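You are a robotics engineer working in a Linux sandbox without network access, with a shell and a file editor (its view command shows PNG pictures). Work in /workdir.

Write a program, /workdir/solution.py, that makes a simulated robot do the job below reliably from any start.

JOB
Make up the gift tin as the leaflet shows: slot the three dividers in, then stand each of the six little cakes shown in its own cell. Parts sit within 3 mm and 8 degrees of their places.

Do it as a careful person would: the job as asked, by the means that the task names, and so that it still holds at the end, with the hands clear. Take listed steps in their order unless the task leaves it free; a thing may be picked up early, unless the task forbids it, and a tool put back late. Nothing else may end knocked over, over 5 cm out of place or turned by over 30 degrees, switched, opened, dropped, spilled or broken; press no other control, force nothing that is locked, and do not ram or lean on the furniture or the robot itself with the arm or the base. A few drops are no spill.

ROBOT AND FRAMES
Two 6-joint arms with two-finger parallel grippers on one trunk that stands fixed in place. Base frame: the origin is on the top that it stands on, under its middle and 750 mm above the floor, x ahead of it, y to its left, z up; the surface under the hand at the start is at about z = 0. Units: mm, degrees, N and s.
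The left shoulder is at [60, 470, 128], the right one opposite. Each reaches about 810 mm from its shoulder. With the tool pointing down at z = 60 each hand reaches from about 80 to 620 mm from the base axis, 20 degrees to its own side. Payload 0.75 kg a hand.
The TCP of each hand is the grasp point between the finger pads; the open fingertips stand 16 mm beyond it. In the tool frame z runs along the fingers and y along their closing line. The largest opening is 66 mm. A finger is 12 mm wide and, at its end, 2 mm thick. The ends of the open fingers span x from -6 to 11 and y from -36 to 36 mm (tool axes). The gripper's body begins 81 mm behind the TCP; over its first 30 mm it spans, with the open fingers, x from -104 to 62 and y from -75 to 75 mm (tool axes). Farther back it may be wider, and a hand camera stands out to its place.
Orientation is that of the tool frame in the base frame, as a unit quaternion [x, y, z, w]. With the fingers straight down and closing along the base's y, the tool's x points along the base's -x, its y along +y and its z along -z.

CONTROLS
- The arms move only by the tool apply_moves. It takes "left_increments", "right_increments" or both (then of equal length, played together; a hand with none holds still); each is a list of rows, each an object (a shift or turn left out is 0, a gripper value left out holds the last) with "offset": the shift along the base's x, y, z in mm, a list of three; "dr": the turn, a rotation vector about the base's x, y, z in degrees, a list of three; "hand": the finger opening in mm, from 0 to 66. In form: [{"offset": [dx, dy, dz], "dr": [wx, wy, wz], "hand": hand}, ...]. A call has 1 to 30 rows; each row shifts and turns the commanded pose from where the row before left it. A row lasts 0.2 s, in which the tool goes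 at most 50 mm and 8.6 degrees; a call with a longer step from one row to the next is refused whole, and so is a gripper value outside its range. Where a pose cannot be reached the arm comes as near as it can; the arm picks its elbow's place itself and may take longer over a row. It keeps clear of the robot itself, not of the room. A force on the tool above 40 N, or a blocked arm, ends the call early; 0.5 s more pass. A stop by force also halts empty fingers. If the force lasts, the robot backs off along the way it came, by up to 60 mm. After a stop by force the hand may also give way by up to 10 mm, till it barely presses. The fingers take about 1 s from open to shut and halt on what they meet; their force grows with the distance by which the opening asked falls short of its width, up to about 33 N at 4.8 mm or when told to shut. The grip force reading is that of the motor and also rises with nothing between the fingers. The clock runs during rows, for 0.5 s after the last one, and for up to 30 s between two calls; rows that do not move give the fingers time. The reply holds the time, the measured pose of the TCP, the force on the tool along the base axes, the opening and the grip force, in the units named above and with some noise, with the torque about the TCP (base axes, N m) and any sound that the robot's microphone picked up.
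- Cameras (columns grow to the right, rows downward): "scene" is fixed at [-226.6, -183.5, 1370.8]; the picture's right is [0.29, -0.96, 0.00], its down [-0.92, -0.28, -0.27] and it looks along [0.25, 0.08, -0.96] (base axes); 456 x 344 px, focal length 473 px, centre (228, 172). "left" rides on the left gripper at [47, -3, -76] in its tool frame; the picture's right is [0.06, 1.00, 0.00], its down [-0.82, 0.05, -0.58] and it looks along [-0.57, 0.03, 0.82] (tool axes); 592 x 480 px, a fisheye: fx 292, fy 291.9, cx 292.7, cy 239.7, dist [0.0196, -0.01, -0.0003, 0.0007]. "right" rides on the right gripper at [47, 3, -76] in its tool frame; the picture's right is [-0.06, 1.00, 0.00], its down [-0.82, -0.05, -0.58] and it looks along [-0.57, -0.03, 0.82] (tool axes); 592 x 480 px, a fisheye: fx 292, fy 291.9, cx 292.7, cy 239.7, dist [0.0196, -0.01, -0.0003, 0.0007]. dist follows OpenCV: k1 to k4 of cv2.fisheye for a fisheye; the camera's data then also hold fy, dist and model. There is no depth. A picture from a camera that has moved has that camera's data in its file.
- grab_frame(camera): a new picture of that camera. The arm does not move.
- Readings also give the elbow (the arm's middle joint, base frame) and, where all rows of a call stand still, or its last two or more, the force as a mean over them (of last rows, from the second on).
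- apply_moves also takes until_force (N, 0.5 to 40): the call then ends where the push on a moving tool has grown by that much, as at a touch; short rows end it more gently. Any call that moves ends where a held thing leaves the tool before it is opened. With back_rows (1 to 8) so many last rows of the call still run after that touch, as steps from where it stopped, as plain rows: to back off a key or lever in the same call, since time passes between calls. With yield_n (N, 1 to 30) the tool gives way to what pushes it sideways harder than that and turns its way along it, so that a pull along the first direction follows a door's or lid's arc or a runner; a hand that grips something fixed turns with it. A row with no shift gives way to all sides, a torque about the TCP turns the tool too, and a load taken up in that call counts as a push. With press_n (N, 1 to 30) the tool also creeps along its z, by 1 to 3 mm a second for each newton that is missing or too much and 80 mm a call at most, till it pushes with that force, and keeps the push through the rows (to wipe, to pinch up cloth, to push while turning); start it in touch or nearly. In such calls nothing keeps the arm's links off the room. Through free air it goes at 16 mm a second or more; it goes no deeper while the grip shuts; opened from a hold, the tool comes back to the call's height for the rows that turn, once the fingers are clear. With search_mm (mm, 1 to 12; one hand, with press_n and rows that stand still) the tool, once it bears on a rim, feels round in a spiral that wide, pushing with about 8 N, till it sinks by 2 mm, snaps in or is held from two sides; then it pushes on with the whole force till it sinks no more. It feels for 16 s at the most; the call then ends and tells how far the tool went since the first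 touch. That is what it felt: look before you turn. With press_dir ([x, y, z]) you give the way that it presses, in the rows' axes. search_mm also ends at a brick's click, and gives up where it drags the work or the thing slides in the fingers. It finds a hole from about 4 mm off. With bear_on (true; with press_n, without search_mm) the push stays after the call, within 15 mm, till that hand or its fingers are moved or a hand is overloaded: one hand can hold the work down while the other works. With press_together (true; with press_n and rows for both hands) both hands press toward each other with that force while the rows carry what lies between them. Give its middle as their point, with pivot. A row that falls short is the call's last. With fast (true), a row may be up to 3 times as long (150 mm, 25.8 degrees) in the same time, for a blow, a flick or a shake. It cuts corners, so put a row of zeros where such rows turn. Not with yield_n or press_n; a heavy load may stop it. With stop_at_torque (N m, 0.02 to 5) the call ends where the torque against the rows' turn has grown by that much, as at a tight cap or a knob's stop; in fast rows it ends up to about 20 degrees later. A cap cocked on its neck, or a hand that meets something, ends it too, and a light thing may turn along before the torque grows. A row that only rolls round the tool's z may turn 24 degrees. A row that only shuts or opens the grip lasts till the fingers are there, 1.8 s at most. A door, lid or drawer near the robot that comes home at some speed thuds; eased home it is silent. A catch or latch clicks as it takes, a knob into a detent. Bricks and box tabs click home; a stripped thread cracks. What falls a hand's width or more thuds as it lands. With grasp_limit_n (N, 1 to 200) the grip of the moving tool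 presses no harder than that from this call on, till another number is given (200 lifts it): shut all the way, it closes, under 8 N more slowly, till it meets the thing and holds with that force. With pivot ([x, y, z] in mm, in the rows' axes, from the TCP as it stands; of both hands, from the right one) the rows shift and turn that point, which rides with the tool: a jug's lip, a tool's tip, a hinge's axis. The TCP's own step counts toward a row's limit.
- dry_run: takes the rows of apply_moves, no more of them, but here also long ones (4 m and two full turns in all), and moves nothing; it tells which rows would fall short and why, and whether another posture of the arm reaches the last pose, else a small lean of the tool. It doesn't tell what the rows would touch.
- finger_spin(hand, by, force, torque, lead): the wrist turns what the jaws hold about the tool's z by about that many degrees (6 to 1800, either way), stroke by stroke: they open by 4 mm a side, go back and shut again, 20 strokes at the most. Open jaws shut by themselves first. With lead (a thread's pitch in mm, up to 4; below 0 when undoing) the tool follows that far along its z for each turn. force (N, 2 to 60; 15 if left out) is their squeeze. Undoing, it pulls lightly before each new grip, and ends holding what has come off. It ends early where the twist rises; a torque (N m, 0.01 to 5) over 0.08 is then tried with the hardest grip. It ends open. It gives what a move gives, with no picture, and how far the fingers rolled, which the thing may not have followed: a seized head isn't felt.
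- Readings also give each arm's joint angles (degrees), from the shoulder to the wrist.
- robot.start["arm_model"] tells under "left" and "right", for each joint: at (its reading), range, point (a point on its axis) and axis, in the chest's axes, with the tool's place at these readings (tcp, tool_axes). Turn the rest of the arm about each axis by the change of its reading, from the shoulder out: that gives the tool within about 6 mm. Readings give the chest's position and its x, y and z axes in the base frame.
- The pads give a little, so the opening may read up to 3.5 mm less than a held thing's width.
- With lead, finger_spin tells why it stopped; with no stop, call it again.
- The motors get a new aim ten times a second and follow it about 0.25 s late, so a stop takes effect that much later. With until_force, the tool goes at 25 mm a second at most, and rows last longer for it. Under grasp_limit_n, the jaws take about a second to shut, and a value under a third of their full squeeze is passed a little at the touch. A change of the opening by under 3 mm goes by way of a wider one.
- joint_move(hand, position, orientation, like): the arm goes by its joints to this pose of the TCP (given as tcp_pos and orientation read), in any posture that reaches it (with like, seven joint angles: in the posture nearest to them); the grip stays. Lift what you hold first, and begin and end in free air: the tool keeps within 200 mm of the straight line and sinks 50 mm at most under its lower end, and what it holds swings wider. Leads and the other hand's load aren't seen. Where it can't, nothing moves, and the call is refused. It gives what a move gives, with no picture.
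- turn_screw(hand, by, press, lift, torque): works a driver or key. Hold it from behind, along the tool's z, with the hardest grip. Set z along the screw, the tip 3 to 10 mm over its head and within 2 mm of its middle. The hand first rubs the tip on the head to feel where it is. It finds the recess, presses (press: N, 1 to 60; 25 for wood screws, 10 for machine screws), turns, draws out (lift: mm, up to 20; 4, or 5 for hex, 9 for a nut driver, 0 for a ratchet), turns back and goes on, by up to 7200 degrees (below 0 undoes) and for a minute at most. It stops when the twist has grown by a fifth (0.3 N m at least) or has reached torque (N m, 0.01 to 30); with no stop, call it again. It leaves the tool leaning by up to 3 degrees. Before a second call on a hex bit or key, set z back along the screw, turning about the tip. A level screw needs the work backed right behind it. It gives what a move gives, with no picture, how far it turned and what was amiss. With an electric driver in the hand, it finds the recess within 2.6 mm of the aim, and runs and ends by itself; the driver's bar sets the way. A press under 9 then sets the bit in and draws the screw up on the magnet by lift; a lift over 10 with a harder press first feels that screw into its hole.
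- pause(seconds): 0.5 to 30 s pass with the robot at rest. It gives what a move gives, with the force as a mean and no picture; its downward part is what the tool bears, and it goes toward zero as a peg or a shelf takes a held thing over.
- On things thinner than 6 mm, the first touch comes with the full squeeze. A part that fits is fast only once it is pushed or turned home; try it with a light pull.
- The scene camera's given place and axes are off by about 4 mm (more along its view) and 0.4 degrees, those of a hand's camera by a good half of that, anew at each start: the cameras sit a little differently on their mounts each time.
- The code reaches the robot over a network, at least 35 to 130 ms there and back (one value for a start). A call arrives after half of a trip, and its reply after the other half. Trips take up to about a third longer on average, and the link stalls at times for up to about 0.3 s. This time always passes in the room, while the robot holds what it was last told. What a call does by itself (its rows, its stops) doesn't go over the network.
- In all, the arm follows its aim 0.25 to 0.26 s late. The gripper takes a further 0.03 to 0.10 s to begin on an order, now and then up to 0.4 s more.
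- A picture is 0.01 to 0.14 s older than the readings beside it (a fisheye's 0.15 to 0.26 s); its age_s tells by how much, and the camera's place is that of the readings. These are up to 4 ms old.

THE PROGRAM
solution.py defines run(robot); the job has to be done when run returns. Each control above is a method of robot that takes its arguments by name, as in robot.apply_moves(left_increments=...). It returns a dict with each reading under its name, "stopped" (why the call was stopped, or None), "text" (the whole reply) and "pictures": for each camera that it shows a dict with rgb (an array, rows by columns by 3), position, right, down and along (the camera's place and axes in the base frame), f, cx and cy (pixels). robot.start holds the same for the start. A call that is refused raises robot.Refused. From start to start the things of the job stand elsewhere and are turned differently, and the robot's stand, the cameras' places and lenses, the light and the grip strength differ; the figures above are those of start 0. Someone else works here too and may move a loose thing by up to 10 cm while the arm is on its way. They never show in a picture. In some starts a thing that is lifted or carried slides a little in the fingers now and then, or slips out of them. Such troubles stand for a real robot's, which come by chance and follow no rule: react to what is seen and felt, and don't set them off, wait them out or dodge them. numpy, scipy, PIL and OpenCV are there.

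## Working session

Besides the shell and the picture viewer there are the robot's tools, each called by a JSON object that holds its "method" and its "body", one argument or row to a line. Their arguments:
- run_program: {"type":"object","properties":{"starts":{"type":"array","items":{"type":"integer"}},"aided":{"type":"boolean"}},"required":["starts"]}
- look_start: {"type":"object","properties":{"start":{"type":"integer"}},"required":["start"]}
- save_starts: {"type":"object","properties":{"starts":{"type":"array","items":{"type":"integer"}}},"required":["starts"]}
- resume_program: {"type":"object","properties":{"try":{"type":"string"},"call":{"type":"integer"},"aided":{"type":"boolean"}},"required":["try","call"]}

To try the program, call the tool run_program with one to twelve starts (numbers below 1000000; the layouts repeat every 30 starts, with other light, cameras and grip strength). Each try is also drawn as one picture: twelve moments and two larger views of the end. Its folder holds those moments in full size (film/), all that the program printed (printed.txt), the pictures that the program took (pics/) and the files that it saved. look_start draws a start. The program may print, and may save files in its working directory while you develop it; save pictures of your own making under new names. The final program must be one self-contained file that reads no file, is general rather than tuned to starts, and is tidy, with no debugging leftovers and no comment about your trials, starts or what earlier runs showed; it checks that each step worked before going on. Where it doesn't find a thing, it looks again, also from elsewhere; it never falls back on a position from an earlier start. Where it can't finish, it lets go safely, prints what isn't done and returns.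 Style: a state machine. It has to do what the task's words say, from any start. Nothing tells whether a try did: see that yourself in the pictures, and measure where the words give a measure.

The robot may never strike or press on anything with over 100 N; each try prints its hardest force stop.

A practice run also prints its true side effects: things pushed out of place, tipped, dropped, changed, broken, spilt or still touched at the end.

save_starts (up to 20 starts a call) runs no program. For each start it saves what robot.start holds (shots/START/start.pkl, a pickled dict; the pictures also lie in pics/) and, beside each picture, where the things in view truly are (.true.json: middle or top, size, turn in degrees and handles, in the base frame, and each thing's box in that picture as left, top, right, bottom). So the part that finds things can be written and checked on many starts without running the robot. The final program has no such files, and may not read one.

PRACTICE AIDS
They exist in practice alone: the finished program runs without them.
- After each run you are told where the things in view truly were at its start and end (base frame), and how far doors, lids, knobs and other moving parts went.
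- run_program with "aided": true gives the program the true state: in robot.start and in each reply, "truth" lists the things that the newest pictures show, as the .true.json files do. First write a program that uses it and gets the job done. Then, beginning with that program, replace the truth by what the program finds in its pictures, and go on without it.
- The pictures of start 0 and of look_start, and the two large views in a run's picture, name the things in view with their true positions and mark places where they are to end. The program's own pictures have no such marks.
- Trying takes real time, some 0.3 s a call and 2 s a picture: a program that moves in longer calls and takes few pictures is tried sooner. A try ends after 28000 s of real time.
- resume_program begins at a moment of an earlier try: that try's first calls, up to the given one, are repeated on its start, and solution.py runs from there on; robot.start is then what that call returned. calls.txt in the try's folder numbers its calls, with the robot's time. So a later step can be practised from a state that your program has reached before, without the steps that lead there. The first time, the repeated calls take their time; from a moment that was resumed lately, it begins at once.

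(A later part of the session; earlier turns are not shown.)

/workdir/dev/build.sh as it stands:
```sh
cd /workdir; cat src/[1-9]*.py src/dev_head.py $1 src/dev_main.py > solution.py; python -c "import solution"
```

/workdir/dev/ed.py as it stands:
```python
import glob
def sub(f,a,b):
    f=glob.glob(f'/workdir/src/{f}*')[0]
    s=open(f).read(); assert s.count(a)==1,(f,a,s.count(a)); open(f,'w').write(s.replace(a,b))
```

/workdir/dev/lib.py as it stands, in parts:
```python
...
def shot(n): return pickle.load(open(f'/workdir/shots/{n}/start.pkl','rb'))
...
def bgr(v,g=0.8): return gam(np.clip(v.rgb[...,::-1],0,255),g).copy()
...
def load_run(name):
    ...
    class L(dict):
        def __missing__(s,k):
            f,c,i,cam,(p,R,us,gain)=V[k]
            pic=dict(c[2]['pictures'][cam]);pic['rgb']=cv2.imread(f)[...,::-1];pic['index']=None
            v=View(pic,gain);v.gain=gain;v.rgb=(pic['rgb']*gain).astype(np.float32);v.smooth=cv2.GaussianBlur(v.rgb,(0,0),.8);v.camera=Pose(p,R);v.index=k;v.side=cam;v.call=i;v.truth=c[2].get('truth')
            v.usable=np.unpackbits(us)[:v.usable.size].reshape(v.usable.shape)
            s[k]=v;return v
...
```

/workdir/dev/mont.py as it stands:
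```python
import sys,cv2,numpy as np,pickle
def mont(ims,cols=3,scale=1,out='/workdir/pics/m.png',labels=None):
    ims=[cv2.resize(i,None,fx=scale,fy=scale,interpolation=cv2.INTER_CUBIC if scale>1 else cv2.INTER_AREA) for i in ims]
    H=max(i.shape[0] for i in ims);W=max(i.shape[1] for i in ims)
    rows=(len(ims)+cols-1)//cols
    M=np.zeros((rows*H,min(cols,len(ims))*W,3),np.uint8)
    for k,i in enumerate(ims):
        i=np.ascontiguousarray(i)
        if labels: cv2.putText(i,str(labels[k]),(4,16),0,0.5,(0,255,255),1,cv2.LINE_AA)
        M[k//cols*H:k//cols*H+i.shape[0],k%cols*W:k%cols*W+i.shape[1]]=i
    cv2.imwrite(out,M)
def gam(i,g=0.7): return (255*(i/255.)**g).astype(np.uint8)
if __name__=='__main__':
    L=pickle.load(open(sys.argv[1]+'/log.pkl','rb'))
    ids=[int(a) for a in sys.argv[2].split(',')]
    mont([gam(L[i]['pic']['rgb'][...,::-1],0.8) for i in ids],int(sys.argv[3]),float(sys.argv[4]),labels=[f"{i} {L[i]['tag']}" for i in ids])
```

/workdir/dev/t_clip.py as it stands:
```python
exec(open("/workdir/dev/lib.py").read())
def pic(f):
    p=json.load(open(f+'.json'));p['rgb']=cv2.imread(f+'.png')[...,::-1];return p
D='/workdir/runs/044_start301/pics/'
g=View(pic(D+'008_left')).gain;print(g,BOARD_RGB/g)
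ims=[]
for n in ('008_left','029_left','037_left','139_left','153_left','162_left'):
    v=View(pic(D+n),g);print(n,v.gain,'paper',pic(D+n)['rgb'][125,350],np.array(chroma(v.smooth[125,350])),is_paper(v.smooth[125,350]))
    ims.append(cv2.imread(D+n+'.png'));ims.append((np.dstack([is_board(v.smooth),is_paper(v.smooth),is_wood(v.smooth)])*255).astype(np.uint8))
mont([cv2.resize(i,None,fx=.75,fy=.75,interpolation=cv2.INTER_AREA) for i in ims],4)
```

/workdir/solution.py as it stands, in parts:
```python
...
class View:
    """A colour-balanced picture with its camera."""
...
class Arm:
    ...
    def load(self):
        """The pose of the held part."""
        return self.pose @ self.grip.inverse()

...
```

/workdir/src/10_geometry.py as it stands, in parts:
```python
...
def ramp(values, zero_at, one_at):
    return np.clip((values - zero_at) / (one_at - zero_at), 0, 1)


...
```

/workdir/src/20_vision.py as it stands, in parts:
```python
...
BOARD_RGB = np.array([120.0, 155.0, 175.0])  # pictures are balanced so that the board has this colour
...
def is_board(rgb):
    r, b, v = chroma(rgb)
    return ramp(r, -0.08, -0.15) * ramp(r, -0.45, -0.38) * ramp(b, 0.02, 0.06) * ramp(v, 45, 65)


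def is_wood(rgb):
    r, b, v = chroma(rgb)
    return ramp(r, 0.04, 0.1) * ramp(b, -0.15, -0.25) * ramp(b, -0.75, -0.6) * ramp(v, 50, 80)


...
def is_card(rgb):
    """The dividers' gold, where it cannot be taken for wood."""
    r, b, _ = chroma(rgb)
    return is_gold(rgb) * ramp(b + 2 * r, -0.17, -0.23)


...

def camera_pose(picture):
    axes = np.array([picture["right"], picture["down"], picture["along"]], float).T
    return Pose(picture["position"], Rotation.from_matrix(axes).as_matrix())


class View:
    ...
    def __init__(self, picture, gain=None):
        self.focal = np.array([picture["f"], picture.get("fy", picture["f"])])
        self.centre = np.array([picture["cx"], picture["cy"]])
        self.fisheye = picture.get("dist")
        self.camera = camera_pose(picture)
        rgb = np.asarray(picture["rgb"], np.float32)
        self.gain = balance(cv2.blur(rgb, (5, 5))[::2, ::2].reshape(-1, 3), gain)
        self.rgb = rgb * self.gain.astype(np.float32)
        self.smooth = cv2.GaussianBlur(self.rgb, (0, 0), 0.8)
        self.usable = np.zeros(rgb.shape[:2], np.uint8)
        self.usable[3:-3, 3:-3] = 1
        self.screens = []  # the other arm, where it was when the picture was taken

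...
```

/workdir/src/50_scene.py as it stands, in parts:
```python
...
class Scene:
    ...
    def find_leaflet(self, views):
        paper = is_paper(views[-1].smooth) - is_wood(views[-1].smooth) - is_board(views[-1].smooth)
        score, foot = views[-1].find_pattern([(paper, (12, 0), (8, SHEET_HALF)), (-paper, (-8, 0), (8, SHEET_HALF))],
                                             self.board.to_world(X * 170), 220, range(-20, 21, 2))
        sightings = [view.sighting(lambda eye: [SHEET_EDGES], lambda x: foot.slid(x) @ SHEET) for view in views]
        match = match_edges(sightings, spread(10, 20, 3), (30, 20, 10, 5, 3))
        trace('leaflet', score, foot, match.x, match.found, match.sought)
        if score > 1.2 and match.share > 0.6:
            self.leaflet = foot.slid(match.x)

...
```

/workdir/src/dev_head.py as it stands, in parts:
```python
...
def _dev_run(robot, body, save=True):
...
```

View /workdir/pics/m.png

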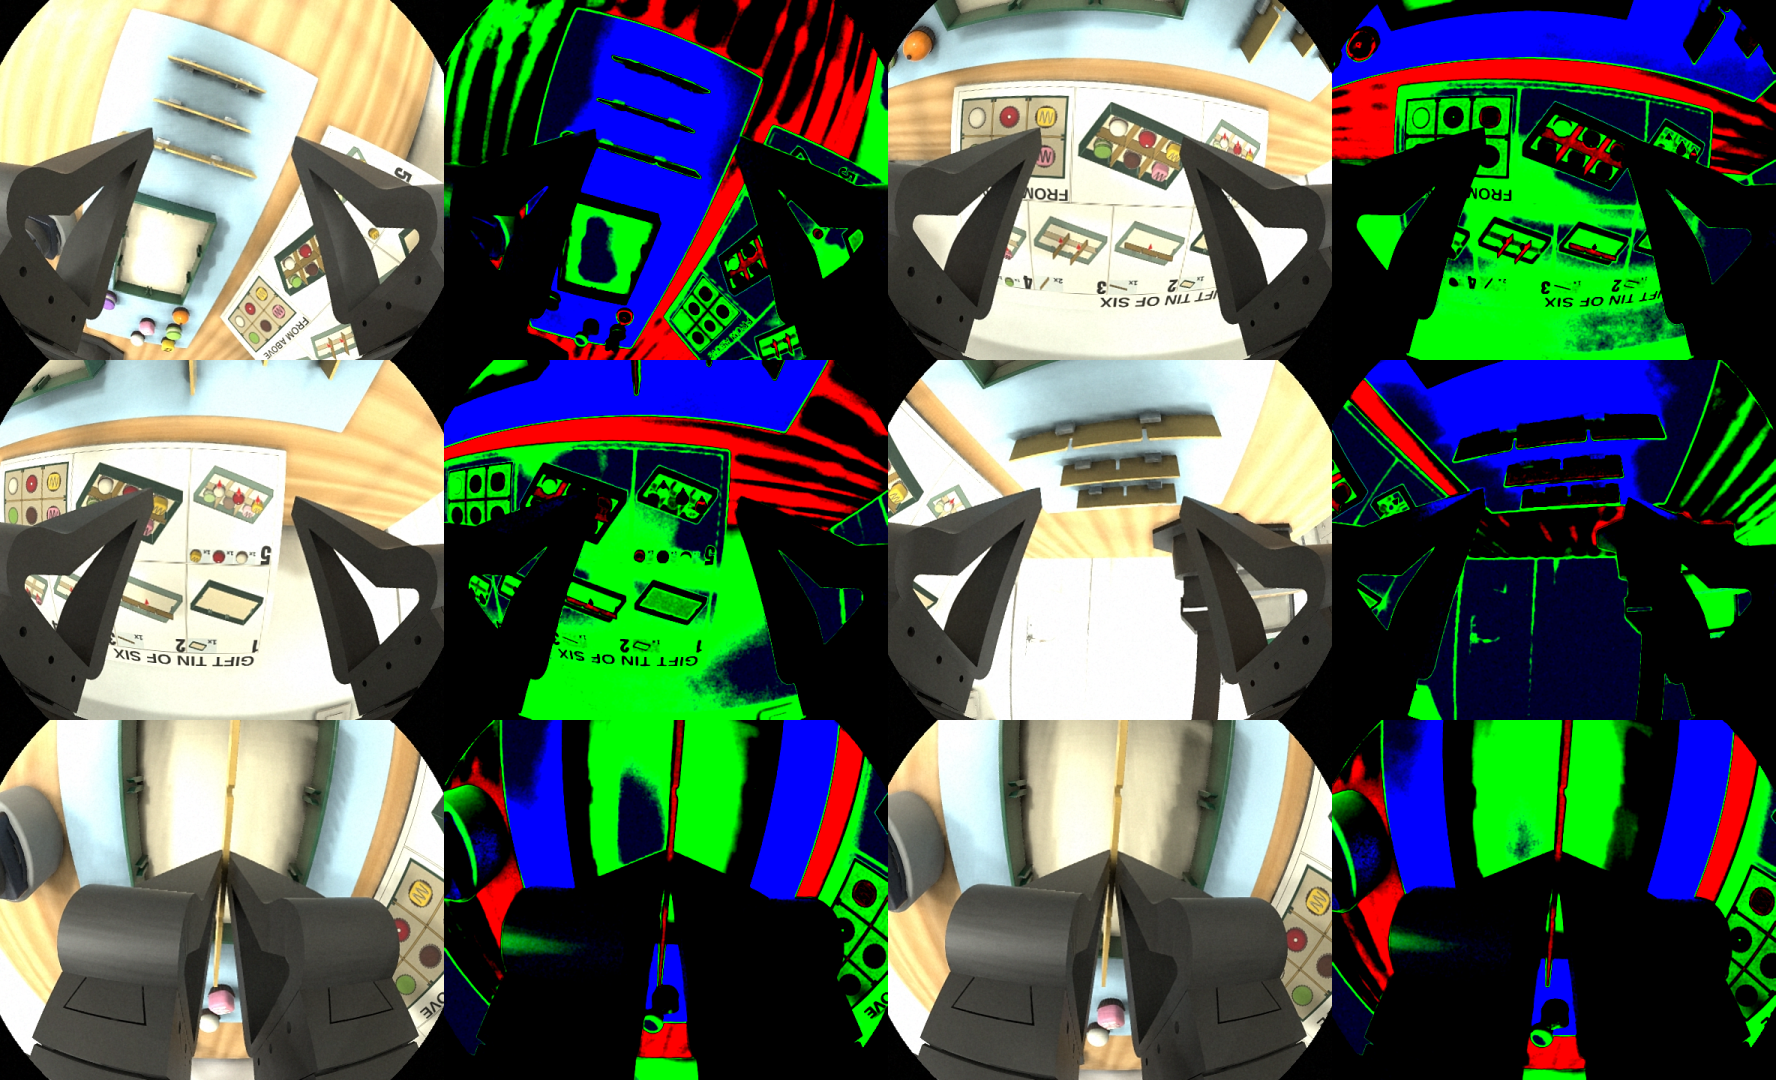

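```bash
cd /workdir/dev && cat t_set.py; cat > e.py <<'E'
from ed import sub
sub('20','''def camera_pose(picture):''','''def developed(raw, gain):
    """The balanced picture, with overexposed channels guessed: cool as the board, warm as wood, or else white."""
    rgb = raw * gain.astype(np.float32)
    red, green, blue = np.moveaxis(rgb, -1, 0)
    clipped = ramp(raw, 244, 252)
    cool = red[..., None] * np.float32(BOARD_RGB / BOARD_RGB[0]) * (1 - clipped[..., :1])
    green = np.maximum(green, 1.03 * blue * clipped[..., 1])
    warm = np.dstack([np.minimum(1.72 * green - 0.8 * blue, 1.15 * green), green, blue]) * clipped[..., :1]
    return rgb + clipped * np.maximum(cool + warm - rgb, 0)


def camera_pose(picture):''')
sub('20','self.rgb = rgb * self.gain.astype(np.float32)','self.rgb = developed(rgb, self.gain)')
sub('50','if score > 1.2 and match.share > 0.6:','if score > 1.2 and match.found[-1] > 0.6 * match.sought[-1]:')
E
python e.py; cd ..; python dev/t_clip.py; grep -h " leaflet " runs/03[4-9]*/trace.txt runs/04[0-3]*/trace.txt | awk '{$1="";$2="";print}' | sort -k2 -n | cut -c1-110 | sed -n '1,12p;$p'
```

```text
"""python t_set.py OUT filter  : run Cake.find on the regression set"""
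import os;os.environ['OMP_NUM_THREADS']=os.environ['OPENBLAS_NUM_THREADS']='1'
exec(open('/workdir/dev/lib.py').read())
import io,multiprocessing as mp
S=pickle.load(open('/workdir/dev/set.pkl','rb'))
for i,s in enumerate(S): s['i']=i
S=[s for s in S if not(s['run']=='032_start24' and s['ks'][0]>82)]
@functools.lru_cache(2)
def L(run): return load_run(run)
def setup(s):
    calls,V=L(s['run'])
    for k in s['ks']: sc=scene_at(s['run'],V,k)
    sc.by[s["name"]].handled=bool(s["intin"]);sc.by[s["name"]].placed=False
    return sc,sc.by[s['name']],[V[k] for k in s['ks']]
def one(s):
    sc,c,views=setup(s);_DEV['out']=io.StringIO();rng=np.random.default_rng(s['i']);t=time.process_time()
    q,p=c.find(views,Pose(s['p']+rng.normal(0,1.5,3)),sc.screens(c),sc.solids(c))
    return dict(s,q=q,P=p.p,R=p.R,log=' '.join(l.split(c.name)[-1].split('outline')[-1] for l in _DEV['out'].getvalue().split('\n')[-2-c.pale:]),t=time.process_time()-t)
def show(r):
    p=Pose(r['P'],r['R']);print(r['i'],r['run'],r['name'][:5],r['ks'],'IN' if r['intin'] else '  ','t%d'%r['tilt'],'-> t%.0f q%.2f'%(p.tilt,r['q']),_fmt(p.p-r['p']),r['log'])
if __name__=='__main__':
    sel=[s for s in S if eval(sys.argv[2],dict(s))]
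    with mp.Pool(2) as pool: out=pool.map(one,sel,chunksize=4)
    pickle.dump(out,open('/tmp/%s.pkl'%sys.argv[1],'wb'))
    for r in out:
        p=Pose(r['P'],r['R'])
        if len(sys.argv)>3 or abs(p.tilt-r['tilt'])>(12 if r['tilt']>3 else 4) or math.dist(p.p,r['p'])>3 or r['q']<1.12: show(r)
    for key in itertools.product((0,1),(0,1)):
        g=[r for r in out if (r['intin'],r['tilt']>3)==key]
        if g: print('in tin %d tipped %d:'%key,len(g),'err',np.percentile([math.dist(r['P'],r['p']) for r in g],(50,90,100)),'q',np.percentile([r['q'] for r in g],(0,10,50)),'t %.1f'%np.mean([r['t'] for r in g]))
[0.63 0.69 0.77] [190.16 223.62 228.48]
008_left [0.58 0.64 0.7 ] paper [175 199 199] [ -0.2    0.09 136.8 ] 0.0
029_left [0.56 0.61 0.68] paper [255 255 250] [ -0.07  -0.   167.15] 1.0
037_left [0.56 0.61 0.68] paper [234 233 215] [ -0.07  -0.01 161.36] 1.0
139_left [0.62 0.69 0.76] paper [58 68 63] [-0.21  0.06 56.5 ] 0.0
153_left [0.56 0.62 0.68] paper [254 249 206] [ -0.01  -0.09 157.67] 1.0
162_left [0.58 0.63 0.7 ] paper [252 243 199] [ -0.02  -0.09 156.08] 1.0
  leaflet 1.78 <479.3 -155.5 0.0 y0.0 t0.0> [-0.7 13.6 -0.8] [132] [135]
  leaflet 1.78 <479.3 -155.5 0.0 y0.0 t0.0> [-0.7 13.7 -0.9] [132] [134]
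  leaflet 1.79 <473.1 -7.7 0.0 y-2.0 t0.0> [0.3 -2.4 0.2] [130] [134]
  leaflet 1.80 <366.4 49.7 0.0 y2.0 t0.0> [-3.4 6.7 0.9] [146] [147]
  leaflet 1.80 <476.6 -23.8 0.0 y-2.0 t0.0> [-3.2 13.4 0.2] [135] [135]
  leaflet 1.80 <476.7 -19.8 0.0 y-2.0 t0.0> [-3.4 9.3 0.2] [133] [135]
  leaflet 1.80 <476.7 -19.8 0.0 y-2.0 t0.0> [-3.4 9.5 0.2] [136] [136]
  leaflet 1.81 <356.5 74.8 0.0 y-2.0 t0.0> [-1.0 -13.4 0.8] [144] [144]
  leaflet 1.81 <366.4 49.7 0.0 y2.0 t0.0> [-3.4 7.0 0.8] [146] [146]
  leaflet 1.81 <375.4 61.1 0.0 y0.0 t0.0> [-2.4 9.4 -1.1] [144] [145]
  leaflet 1.81 <375.5 61.1 0.0 y0.0 t0.0> [-2.3 9.4 -1.1] [145] [146]
  leaflet 1.83 <358.8 123.7 0.0 y-6.0 t0.0> [-3.9 -15.2 0.8] [140] [140]
  leaflet 1.93 <362.5 -25.6 0.0 y0.0 t0.0> [-1.4 9.1 -0.4] [141] [141]
```

View /workdir/pics/m.png

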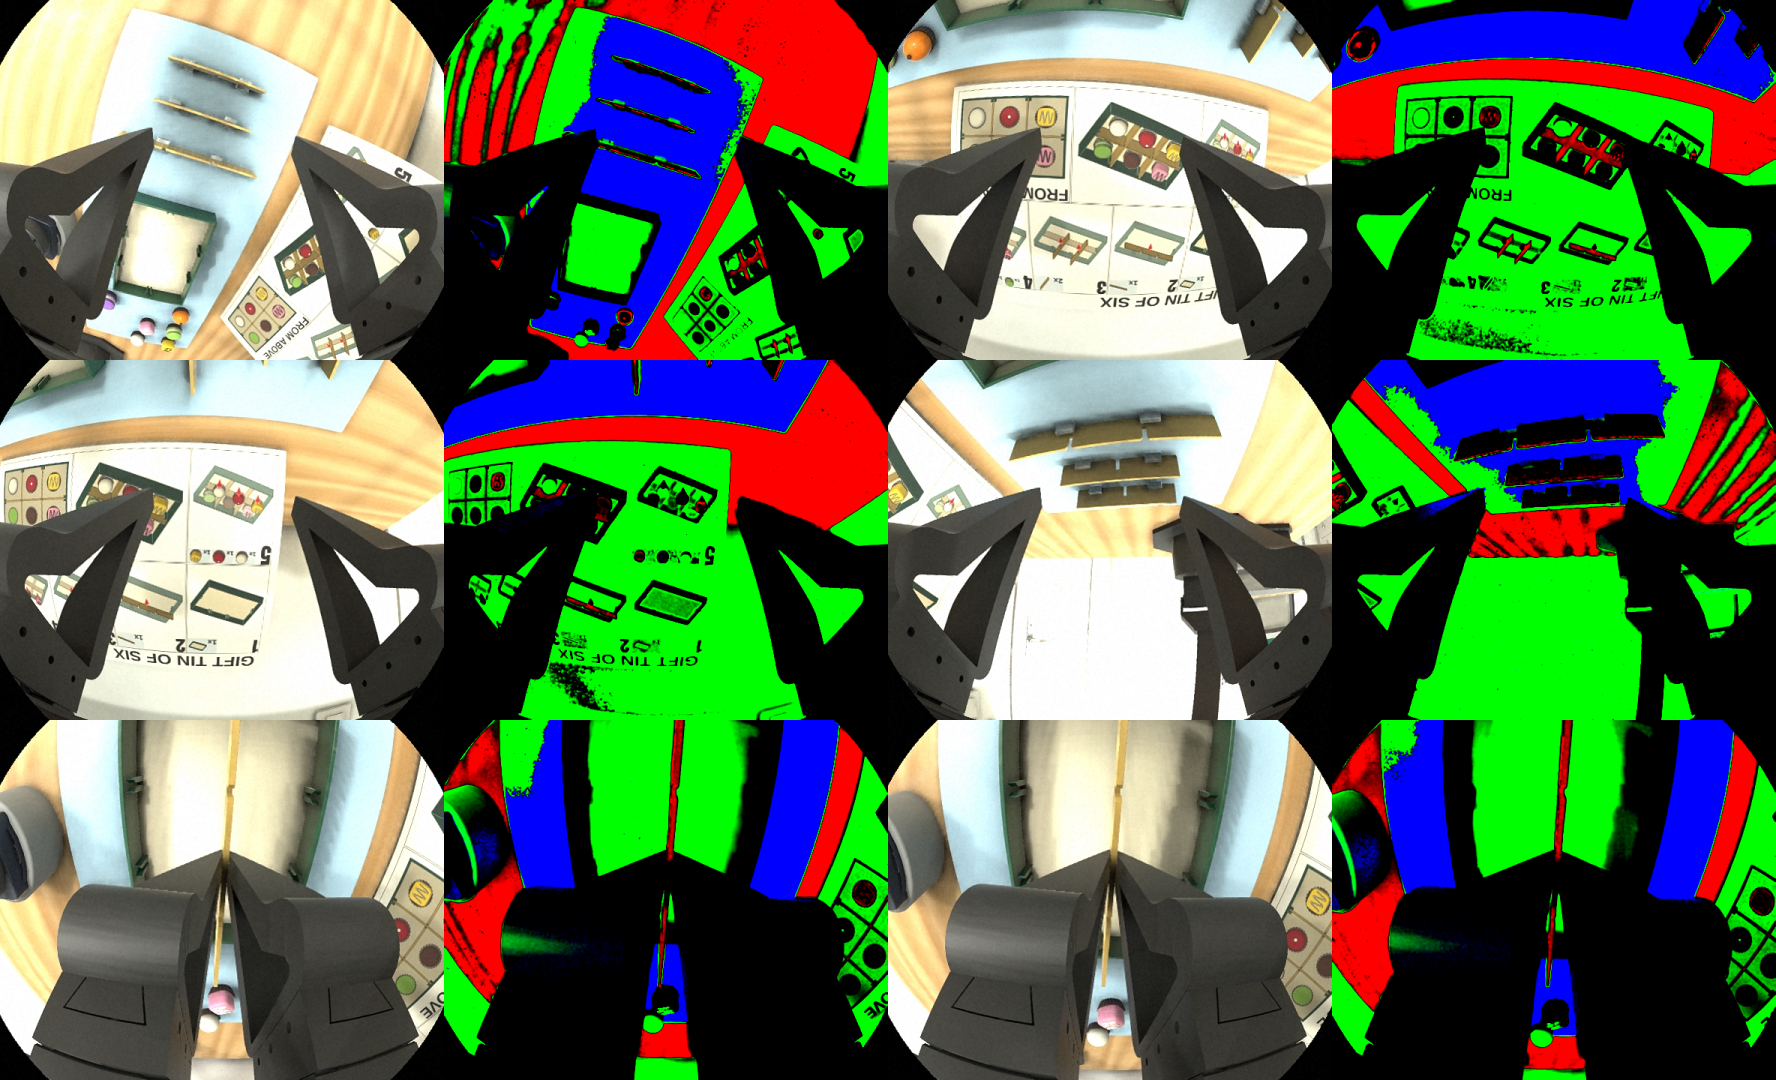

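```bash
cd /workdir && cat > src/dev_bright.py <<'E'
class _Bright:
    def __init__(s, robot):
        s._r = robot; s.start = robot.start; s.Refused = robot.Refused
        s.k = {c: (200 if c == 'scene' else 236) / (BOARD_RGB / View(p).gain)[1] for c, p in robot.start['pictures'].items()}
        _pickle.dump(s.k, open('bright.pkl', 'wb'))
    def apply_moves(s, **k): return s._r.apply_moves(**k)
    def grab_frame(s, camera):
        r = s._r.grab_frame(camera=camera); p = r['pictures'][camera]
        p['rgb'] = np.clip(np.asarray(p['rgb']) * s.k[camera], 0, 255).astype(np.uint8)
        return r
def run(robot): _dev_run(_Bright(robot), _run)
E
python - <<'E'
s=open('/workdir/dev/lib.py').read()
s=s.replace("pic['index']=None\n","pic['index']=None\n            if K: pic['rgb']=np.clip(pic['rgb']*K[cam],0,255).astype(np.uint8)\n").replace("v.rgb=(pic['rgb']*gain).astype(np.float32)","v.rgb=developed(pic['rgb'].astype(np.float32),gain)").replace("    V={}\n","    V={};K=glob.glob(run+'/bright.pkl') and pickle.load(open(run+'/bright.pkl','rb'))\n")
open('/workdir/dev/lib.py','w').write(s)
E
sh dev/build.sh; cat src/dev_bright.py >> solution.py; python -c "
exec(open('/workdir/dev/lib.py').read())
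p=shot(0)['pictures']['left'];t=time.time();v=View(p);print(v.rgb.dtype,time.time()-t)"
```

```text
float32 0.028716325759887695
```

{"method": "run_program", "body": {
  "starts": [112,117,125,142],
  "aided": true
}}

```text
start 112: the program ran to its end; ended at 215 s after 108 calls; force stops 0; side effects: none; picture: runs/048_start112/film.png
truly, at the start (base frame, mm): long divider middle [240.0, 70.0, 21.0], turned -180.0 degrees; short divider middle [240.0, 120.0, 21.0], turned -180.0 degrees; short divider middle [240.0, 170.0, 21.0], turned -180.0 degrees; pink fondant cake middle [168.0, -372.0, 24.0], turned 108.0 degrees; chocolate truffle middle [231.0, -283.0, 25.0], turned 96.0 degrees; green macaron middle [312.0, -306.0, 23.0], turned 81.0 degrees; lemon fondant cake middle [97.0, -184.0, 20.0], turned 115.0 degrees; raspberry dome middle [95.0, -273.0, 20.0], turned 156.0 degrees; coconut ball middle [342.0, -146.0, 25.0], turned 144.0 degrees; gift tin leaflet middle [509.0, -55.0, 133.0], turned -92.0 degrees; apricot dome middle [312.0, -240.0, 24.0], turned 72.0 degrees; gift tin middle [240.0, -95.0, 22.0], turned -90.0 degrees; blue pastry board middle [240.0, -95.0, 9.0], turned -90.0 degrees; purple macaron middle [168.0, -240.0, 23.0], turned 90.0 degrees
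truly, at the end (base frame, mm): long divider middle [240.0, -93.0, 37.0], turned 90.0 degrees; short divider middle [240.0, 120.0, 21.0], turned -180.0 degrees; short divider middle [240.0, 170.0, 21.0], turned -180.0 degrees; pink fondant cake middle [168.0, -372.0, 24.0], turned 108.0 degrees; chocolate truffle middle [231.0, -283.0, 25.0], turned 96.0 degrees; green macaron middle [312.0, -306.0, 23.0], turned 81.0 degrees; lemon fondant cake middle [97.0, -184.0, 20.0], turned 115.0 degrees; raspberry dome middle [95.0, -273.0, 20.0], turned 156.0 degrees; coconut ball middle [342.0, -146.0, 25.0], turned 144.0 degrees; apricot dome middle [312.0, -240.0, 24.0], turned 72.0 degrees; purple macaron middle [168.0, -240.0, 23.0], turned 90.0 degrees; gift tin middle [240.0, -94.0, 22.0], turned -90.0 degrees; blue pastry board middle [240.0, -95.0, 9.0], turned -90.0 degrees; gift tin leaflet middle [509.0, -55.0, 133.0], turned -92.0 degrees
slot_in: the long divider caught on the tin
slot_in: out of the left arm's reach
slot_in: out of the left arm's reach
slot_in: out of the left arm's reach
carry: out of the left arm's reach
carry: out of the left arm's reach
carry: out of the left arm's reach
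carry: out of the left arm's reach
carry: out of the left arm's reach
carry: out of the left arm's reach
carry: out of the left arm's reach
carry: out of the left arm's reach
carry: out of the left arm's reach
carry: out of the left arm's reach
carry: out of the left arm's reach
carry: out of the left arm's reach
carry: out of the left arm's reach
carry: out of the left arm's reach
give_up: out of the left arm's reach
Not done: long divider, short divider, short divider, pink fondant, chocolate truffle, green macaron, lemon fondant, raspberry dome, coconut ball

start 117: the program ran to its end; ended at 824 s after 305 calls; force stops 0; side effects: none; picture: runs/048_start117/film.png
truly, at the start (base frame, mm): long divider middle [240.0, 120.0, 21.0], turned -180.0 degrees; short divider middle [240.0, 170.0, 21.0], turned -180.0 degrees; short divider middle [240.0, 220.0, 21.0], turned -180.0 degrees; pink fondant cake middle [319.0, -248.0, 24.0], turned 40.0 degrees; chocolate truffle middle [240.0, -190.0, 25.0], turned 81.0 degrees; green macaron middle [74.0, -51.0, 15.0], turned -85.0 degrees; lemon fondant cake middle [312.0, -322.0, 24.0], turned 90.0 degrees; raspberry dome middle [95.0, -249.0, 19.0], turned -143.0 degrees; coconut ball middle [260.0, -249.0, 25.0], turned 96.0 degrees; gift tin middle [240.0, -45.0, 22.0], turned -90.0 degrees; blue pastry board middle [240.0, -45.0, 9.0], turned -90.0 degrees; gift tin leaflet middle [504.0, -42.0, 133.0], turned -90.0 degrees; apricot dome middle [312.0, -190.0, 24.0], turned 72.0 degrees; purple macaron middle [168.0, -190.0, 23.0], turned 90.0 degrees
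truly, at the end (base frame, mm): long divider middle [241.0, -46.0, 25.0], turned 90.0 degrees; short divider middle [242.0, -16.0, 25.0], turned -180.0 degrees; short divider middle [241.0, -75.0, 25.0], turned 0.0 degrees; pink fondant cake middle [270.0, 16.0, 28.0], turned 90.0 degrees; chocolate truffle middle [240.0, -190.0, 25.0], turned 81.0 degrees; green macaron middle [74.0, -51.0, 15.0], turned -85.0 degrees; lemon fondant cake middle [312.0, -322.0, 24.0], turned 90.0 degrees; raspberry dome middle [95.0, -249.0, 19.0], turned -144.0 degrees; coconut ball middle [260.0, -249.0, 25.0], turned 96.0 degrees; apricot dome middle [312.0, -190.0, 24.0], turned 72.0 degrees; purple macaron middle [168.0, -190.0, 23.0], turned 90.0 degrees; gift tin middle [241.0, -46.0, 22.0], turned -90.0 degrees; blue pastry board middle [240.0, -45.0, 9.0], turned -90.0 degrees; gift tin leaflet middle [504.0, -42.0, 133.0], turned -90.0 degrees
truly, parts that move: light switch rocker turns from -7 (shut) to 7 (open) degrees: 7 at the start, 7 to 7 on the way, 7 at the end
find: the tin is not where it was
find: the tin is not where it was
find: the pink fondant is nowhere to be seen
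find: the pink fondant is nowhere to be seen
Not done: pink fondant, chocolate truffle, green macaron, lemon fondant, raspberry dome, coconut ball

start 125: the program ran to its end; ended at 1169 s after 494 calls; force stops 0; side effects: none; picture: runs/048_start125/film.png
truly, at the start (base frame, mm): long divider middle [190.0, 170.0, 21.0], turned -180.0 degrees; short divider middle [190.0, 220.0, 21.0], turned -180.0 degrees; short divider middle [190.0, 270.0, 21.0], turned -180.0 degrees; pink fondant cake middle [293.0, -46.0, 24.0], turned 119.0 degrees; chocolate truffle middle [295.0, 29.0, 25.0], turned 20.0 degrees; green macaron middle [262.0, -206.0, 23.0], turned 81.0 degrees; lemon fondant cake middle [204.0, -200.0, 24.0], turned -158.0 degrees; raspberry dome middle [69.0, -104.0, 24.0], turned 87.0 degrees; coconut ball middle [190.0, -272.0, 25.0], turned 99.0 degrees; gift tin leaflet middle [457.0, 64.0, 133.0], turned -87.0 degrees; apricot dome middle [262.0, -140.0, 24.0], turned 72.0 degrees; gift tin middle [190.0, 5.0, 22.0], turned -90.0 degrees; blue pastry board middle [190.0, 5.0, 9.0], turned -90.0 degrees; purple macaron middle [118.0, -140.0, 23.0], turned 90.0 degrees
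truly, at the end (base frame, mm): long divider middle [191.0, 6.0, 25.0], turned 90.0 degrees; short divider middle [192.0, -23.0, 25.0], turned 0.0 degrees; short divider middle [191.0, 36.0, 25.0], turned 180.0 degrees; pink fondant cake middle [220.0, 65.0, 28.0], turned -90.0 degrees; chocolate truffle middle [221.0, 5.0, 29.0], turned 4.0 degrees; green macaron middle [221.0, -53.0, 27.0], turned 80.0 degrees; lemon fondant cake middle [162.0, 65.0, 28.0], turned -89.0 degrees; raspberry dome middle [161.0, 6.0, 28.0], turned 85.0 degrees; coconut ball middle [162.0, -52.0, 29.0], turned 80.0 degrees; apricot dome middle [262.0, -140.0, 24.0], turned 72.0 degrees; purple macaron middle [118.0, -140.0, 23.0], turned 90.0 degrees; gift tin leaflet middle [457.0, 64.0, 133.0], turned -87.0 degrees
truly, parts that move: light switch rocker turns from -7 (shut) to 7 (open) degrees: 7 at the start, 7 to 7 on the way, 7 at the end
The gift tin is made up.

start 142: the program ran to its end; ended at 289 s after 85 calls; force stops 0; side effects: none; picture: runs/048_start142/film.png
truly, at the start (base frame, mm): long divider middle [240.0, 70.0, 21.0], turned -180.0 degrees; short divider middle [240.0, 120.0, 21.0], turned -180.0 degrees; short divider middle [240.0, 170.0, 21.0], turned -180.0 degrees; pink fondant cake middle [168.0, -372.0, 24.0], turned 108.0 degrees; chocolate truffle middle [231.0, -283.0, 25.0], turned 96.0 degrees; green macaron middle [312.0, -306.0, 23.0], turned 81.0 degrees; lemon fondant cake middle [97.0, -184.0, 20.0], turned 115.0 degrees; raspberry dome middle [95.0, -273.0, 20.0], turned 156.0 degrees; coconut ball middle [342.0, -146.0, 25.0], turned 144.0 degrees; gift tin middle [240.0, -95.0, 22.0], turned -90.0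 degrees; blue pastry board middle [240.0, -95.0, 9.0], turned -90.0 degrees; apricot dome middle [312.0, -240.0, 24.0], turned 72.0 degrees; gift tin leaflet middle [509.0, -55.0, 133.0], turned -92.0 degrees; purple macaron middle [168.0, -240.0, 23.0], turned 90.0 degrees
truly, at the end (base frame, mm): long divider middle [240.0, 70.0, 21.0], turned -180.0 degrees; short divider middle [240.0, 120.0, 21.0], turned -180.0 degrees; short divider middle [240.0, 170.0, 21.0], turned -180.0 degrees; pink fondant cake middle [168.0, -372.0, 24.0], turned 108.0 degrees; chocolate truffle middle [231.0, -283.0, 25.0], turned 96.0 degrees; green macaron middle [312.0, -306.0, 23.0], turned 81.0 degrees; lemon fondant cake middle [97.0, -184.0, 20.0], turned 115.0 degrees; raspberry dome middle [95.0, -273.0, 20.0], turned 156.0 degrees; coconut ball middle [342.0, -146.0, 25.0], turned 144.0 degrees; apricot dome middle [312.0, -240.0, 24.0], turned 72.0 degrees; purple macaron middle [168.0, -240.0, 23.0], turned 90.0 degrees; gift tin middle [240.0, -95.0, 22.0], turned -90.0 degrees; blue pastry board middle [240.0, -95.0, 9.0], turned -90.0 degrees; gift tin leaflet middle [509.0, -55.0, 133.0], turned -92.0 degrees
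find: the long divider is nowhere to be seen
find: the long divider is nowhere to be seen
Not done: long divider, short divider, short divider, pink fondant, chocolate truffle, green macaron, lemon fondant, raspberry dome, coconut ball
```

```bash
cd /workdir; grep -n "STATE CHOOSE_GRIP" runs/048_start112/trace.txt | head -1; sed -n '/STATE CHOOSE_GRIP/,$p' runs/048_start112/trace.txt | grep -v "  divider" | cut -c1-210 | head -75
```

```text
181:[35 p16] STATE CHOOSE_GRIP long divider
[35 p16] STATE CHOOSE_GRIP long divider
[35 p16]  choose long divider 3.64
[35 p16] PLAN left <250.7 67.1 40.6 y179.8 t170.1> 28 <249.9 -98.3 44.3 y89.8 t170.0> <249.9 -98.0 25.0 y-90.2 t0.0>
[35 p16] STATE PICK long divider
[40 p17] look l [0.0 0.1 0.0 -0.5 -0.9 0.3 -0.3 -0.0 -0.1] [21 70] [22 71]
[40 p17]  track long divider <250.2 67.1 21.3 y-0.1 t0.2> [-0.1 -0.1 -0.0 -0.0 0.0 0.1] 1.80
[43 p17] GRIP 1.30 29.30 [-1.3 -0.6 -0.6 0.1 0.1 -0.1]
[43 p17] STATE CARRY long divider
[45 p17] STATE SLOT_IN long divider
[45 p17]  aim right [250.0 -97.9 58.0] <341.5 -147.7 145.6 y-30.0 t145.0> True
[47 p18]    TRUE long divider [238 -94 69] 90 0
[48 p19] look lr [-0.4 -0.0 -0.0 -1.3 0.5 -0.3 -0.0 0.1 0.1 1.9 0.5 1.7 0.5 0.2 0.2] [33 93 57 159] [33 119 67 274]
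[48 p19] HELD long divider 1.30
[48 p19]  track long divider <247.4 -98.4 69.2 y-90.0 t0.2> [0.2 -1.0 -0.0 0.1 0.1 0.0] 1.80
[54 p20]    TRUE long divider [240 -92 57] 90 2
[55 p21] look lr [-0.1 0.0 0.0 0.0 0.2 -1.0 -0.1 0.0 0.0 -0.0 -0.1 0.1 0.1 -0.0 -0.0] [29 88 77 173] [29 112 92 253]
[55 p21] HELD long divider 1.30
[55 p21]  track long divider <249.3 -94.8 58.1 y-90.1 t2.0> [-0.2 0.8 2.6 -0.5 -0.1 0.1] 1.94
[55 p21] ALIGN 1.63 [-1.6 -0.1 0.0 0.0 -0.2 0.1]
[59 p22]    TRUE long divider [241 -93 55] 90 3
[60 p23] look lr [-0.1 0.1 0.0 -0.2 -0.0 1.7 -0.0 -0.0 0.0 -0.0 -0.0 0.0 0.0 0.0 0.0] [29 85 74 172] [29 111 90 253]
[60 p23] HELD long divider 1.30
[60 p23]  track long divider <249.8 -95.8 56.8 y-90.2 t2.5> [0.2 0.2 -2.0 0.1 0.1 0.0] 1.96
[60 p23] ALIGN 1.34 [-0.5 0.5 -1.2 0.1 0.2 -0.1]
[61 p23]  stage -1.50 24 7 [-0.7 0.2 -1.6 -0.0 0.2 0.0]
[62 p23]  stage 0.70 24 7 [0.7 0.6 6.5 0.1 -0.5 0.1]
[63 p23]  stage 1.89 15 0 [1.6 0.9 0.4 0.0 -0.5 -0.1]
[64 p24]    TRUE long divider [241 -99 40] 90 6
[65 p25] look lr [-0.1 -0.6 0.1 -0.3 0.1 0.4 -0.0 -0.0 0.0 -0.0 0.1 0.1 0.0 0.0 0.0] [25 77 67 141] [25 99 82 261]
[65 p25] HELD long divider 1.30
[65 p25]  track long divider <249.9 -101.5 41.4 y-90.4 t5.8> [-0.1 -0.3 0.7 -5.3 -0.1 -0.2] 1.91
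[65 p25] DIPPED 8.17 [4.7 0.7 16.0 0.2 -5.8 -0.4]
[65 p25] TROUBLE the long divider caught on the tin
[65 p25] STATE RECOVER long divider
[66 p25] STATE CARRY long divider
[68 p25] STATE SLOT_IN long divider
[68 p25]  aim right [249.3 -98.4 58.0] <388.8 -175.9 181.5 y-30.0 t145.0> True
[70 p26]    TRUE long divider [240 -97 62] 90 0
[70 p26]    TRUE gift tin [240 -94 22] -90 0
[71 p27] look lr [-0.2 1.1 -0.1 -0.6 0.4 -0.5 0.1 0.0 0.1 -0.2 0.1 0.7 0.1 -0.0 0.0] [30 88 81 134] [30 113 112 186]
[71 p27] HELD long divider 1.30
[71 p27]  track long divider <248.5 -100.3 62.8 y-89.9 t0.3> [0.0 -0.4 -0.3 -0.2 0.1 0.1] 1.99
[71 p27] TROUBLE out of the left arm's reach
[71 p27] STATE RECOVER long divider
[72 p27] STATE CARRY long divider
[74 p27] STATE SLOT_IN long divider
[74 p27]  aim right [249.1 -97.4 58.0] <337.6 -145.4 164.2 y-30.0 t130.0> True
[76 p28]    TRUE long divider [240 -96 78] 90 1
[77 p29] look lr [0.0 -0.0 -0.0 -0.1 0.1 0.0 -0.0 -0.0 0.0 0.3 0.0 -0.4 -0.0 0.1 -0.0] [34 98 60 183] [34 125 63 218]
[77 p29] HELD long divider 1.30
[77 p29]  track long divider <248.6 -98.6 78.3 y-90.1 t0.6> [-0.1 0.2 -0.3 0.1 0.3 -0.0] 1.96
[77 p29] TROUBLE out of the left arm's reach
[77 p29] STATE RECOVER long divider
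[78 p29] STATE CARRY long divider
[80 p29] STATE SLOT_IN long divider
[80 p29]  aim right [249.2 -97.4 58.0] <388.7 -174.8 181.5 y-30.0 t145.0> True
[82 p30]    TRUE long divider [241 -93 64] 90 1
[83 p31] look lr [-0.0 0.3 0.1 0.0 0.1 0.1 0.0 -0.0 0.0 -0.2 -0.0 0.3 -0.0 -0.0 0.0] [31 90 84 144] [31 116 113 187]
[83 p31] HELD long divider 1.30
[83 p31]  track long divider <249.5 -96.5 65.0 y-90.2 t0.7> [0.0 -0.5 0.2 -0.1 0.0 0.0] 2.04
[88 p32]    TRUE long divider [239 -92 56] 90 2
[89 p33]    TRUE long divider [239 -92 56] 90 3
[89 p33] look lr [0.1 0.1 -0.0 -0.2 -0.3 2.4 -0.0 -0.1 0.1 -0.0 0.1 0.2 -0.0 -0.0 0.0] [20 89 79 172] [29 119 111 220]
[89 p33] HELD long divider 1.30
[89 p33]  track long divider <248.6 -95.1 58.0 y-90.1 t2.0> [0.2 0.8 -1.5 -0.4 -0.2 0.0] 1.93
[89 p33] ALIGN 0.77 [-0.4 -0.6 -0.0 0.2 -0.3 -0.0]
[90 p33]  stage -1.50 24 7 [0.6 -0.2 0.6 -0.0 0.1 -0.0]
[90 p33] TROUBLE out of the left arm's reach
[90 p33] STATE RECOVER long divider
[91 p33] STATE CARRY long divider
[91 p33] TROUBLE out of the left arm's reach
[91 p33] STATE RECOVER long divider
[92 p33] STATE CARRY long divider
[92 p33] TROUBLE out of the left arm's reach
[92 p33] STATE RECOVER long divider
```

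```bash
cd /workdir && grep -v "outline\|  cake" runs/048_start142/trace.txt | grep "look\|divider\|STATE" | cut -c1-170 | head -30; python - <<'E'
exec(open("/workdir/dev/lib.py").read())
ims=[]
for r in ('048_start142','048_start117','048_start112'):
    calls,V=load_run(r);print(r,pickle.load(open('/workdir/runs/'+r+'/bright.pkl','rb')),[(V[k].side,V[k].gain/V[k].gain[1]) for k in (3,4,7)],[(c,View(p).gain/View(p).gain[1]) for c,p in shot(int(r[-3:]))['pictures'].items()])
    for k in (4,7):
        v=V[k];ims+= [bgr(v,1),(np.dstack([is_board(v.smooth),is_card(v.smooth),is_wood(v.smooth)])*255).astype(np.uint8)]
mont([cv2.resize(i,None,fx=.7,fy=.7,interpolation=cv2.INTER_AREA) for i in ims],4)
E
```

```text
[0 p0] STATE PREPARE None
[4 p2] STATE SURVEY None
[7 p4] look l [-1.6 0.8 -0.5 5.4 4.7 4.4 2.9 -1.7 1.6] [80 181] [108 188]
[9 p5] look l [-0.3 -0.2 0.2 -0.8 0.1 0.7 -0.1 0.2 0.1] [109 238] [119 306]
[11 p6] look l [0.1 -0.0 -0.0 -0.4 0.9 -0.8 0.1 0.0 -0.1] [48 68] [78 93]
[15 p7] look r [0.0 0.4 0.1 -4.0 -3.3 2.8 -1.3 0.5 -1.2] [32 273] [76 343]
[17 p8] look r [-0.2 0.1 -0.0 0.5 -0.3 -0.3 -0.2 -0.1 -0.1] [17 170] [125 276]
[19 p9] look r [0.0 0.0 0.0 0.0 -0.0 -0.0 0.0 0.0 0.0] [0 0] [52 1]
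[20 p9]   divider [0.3 -0.2 0.6 0.3 0.1 0.7] [95] [120]
[20 p9]   divider [4.5 0.6 1.5 -0.2 0.2 -0.1] [77 67 51] [116 120 120]
[20 p9]  locate short divider None -> <246.7 69.7 22.5 y-0.1 t0.3> 1.22
[20 p9]   divider [0.3 -0.2 0.6 0.3 0.1 0.7] [95] [120]
[20 p9]  locate short divider None -> <238.8 169.9 21.6 y179.9 t0.3> 1.76
[20 p9] STATE READ_LEAFLET None
[22 p10] look r [-0.2 0.0 -0.1 0.7 -0.5 -3.1 -0.2 0.1 0.4] [26 75] [62 78]
[24 p11] look r [0.0 0.0 0.0 0.0 0.0 0.0 0.0 -0.0 0.0] [0 0] [0 0]
[24 p11] STATE NEXT_PART None
[24 p11] STATE FIND long divider
[26 p12] look r [0.1 -0.1 0.1 0.3 0.8 1.7 0.1 -0.1 0.2] [47 241] [112 298]
[28 p13] look r [0.0 -0.2 0.0 1.2 0.5 1.4 0.2 0.0 -0.1] [28 169] [118 344]
[30 p14] look r [-0.1 -0.1 0.0 0.8 -0.4 -1.0 -0.2 0.1 -0.1] [41 174] [163 281]
[30 p14]   divider [3.8 -1.8 -0.1 0.4 -0.1 0.2] [40] [120]
[30 p14]  locate short divider <246.7 69.7 22.5 y-0.1 t0.3> -> <250.4 67.9 22.4 y0.1 t0.2> 0.74
[32 p15] look r [0.2 -0.1 0.0 0.1 0.2 0.7 0.1 -0.1 0.1] [40 52] [92 77]
[35 p16] look l [0.1 0.0 -0.1 -0.0 -0.2 -0.0 0.1 -0.0 0.1] [134 187] [157 222]
[35 p16]   divider [7.3 -0.5 0.2 0.6 -0.1 -0.4] [102] [120]
[35 p16]  locate short divider None -> <269.5 68.9 21.2 y-0.1 t0.6> 1.89
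[35 p16]   divider [1.6 -0.7 -0.2 -0.9 -0.1 0.1] [76] [120]
[35 p16]  locate short divider <238.8 169.9 21.6 y179.9 t0.3> -> <237.3 170.7 21.5 y-179.9 t0.6> 1.41
[38 p17] look r [-0.0 -0.0 -0.0 0.2 0.1 0.1 0.1 0.0 0.0] [18 88] [133 146]
048_start142 {'scene': np.float64(1.5664160363562638), 'right': np.float64(1.4731585798734284), 'left': np.float64(1.8556376744276168)} [('scene', array([0.88, 1.  , 1.05])), ('left', array([0.92, 1.  , 1.04])), ('right', array([0.81, 1.  , 1.1 ]))] [('scene', array([0.88, 1.  , 1.05])), ('right', array([0.8 , 1.  , 1.11])), ('left', array([0.93, 1.  , 1.03]))]
048_start117 {'scene': np.float64(1.4692918540572777), 'right': np.float64(1.6102620355574768), 'left': np.float64(1.719615203686036)} [('scene', array([0.97, 1.  , 1.  ])), ('left', array([0.99, 1.  , 0.98])), ('right', array([0.96, 1.  , 1.  ]))] [('scene', array([0.96, 1.  , 0.99])), ('right', array([0.95, 1.  , 1.02])), ('left', array([0.99, 1.  , 0.99]))]
048_start112 {'scene': np.float64(1.48942509545834), 'right': np.float64(1.126599220991747), 'left': np.float64(1.3171113385802633)} [('scene', array([0.91, 1.  , 1.02])), ('left', array([0.93, 1.  , 1.02])), ('right', array([0.91, 1.  , 1.02]))] [('scene', array([0.91, 1.  , 1.02])), ('right', array([0.91, 1.  , 1.02])), ('left', array([0.92, 1.  , 1.02]))]
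```

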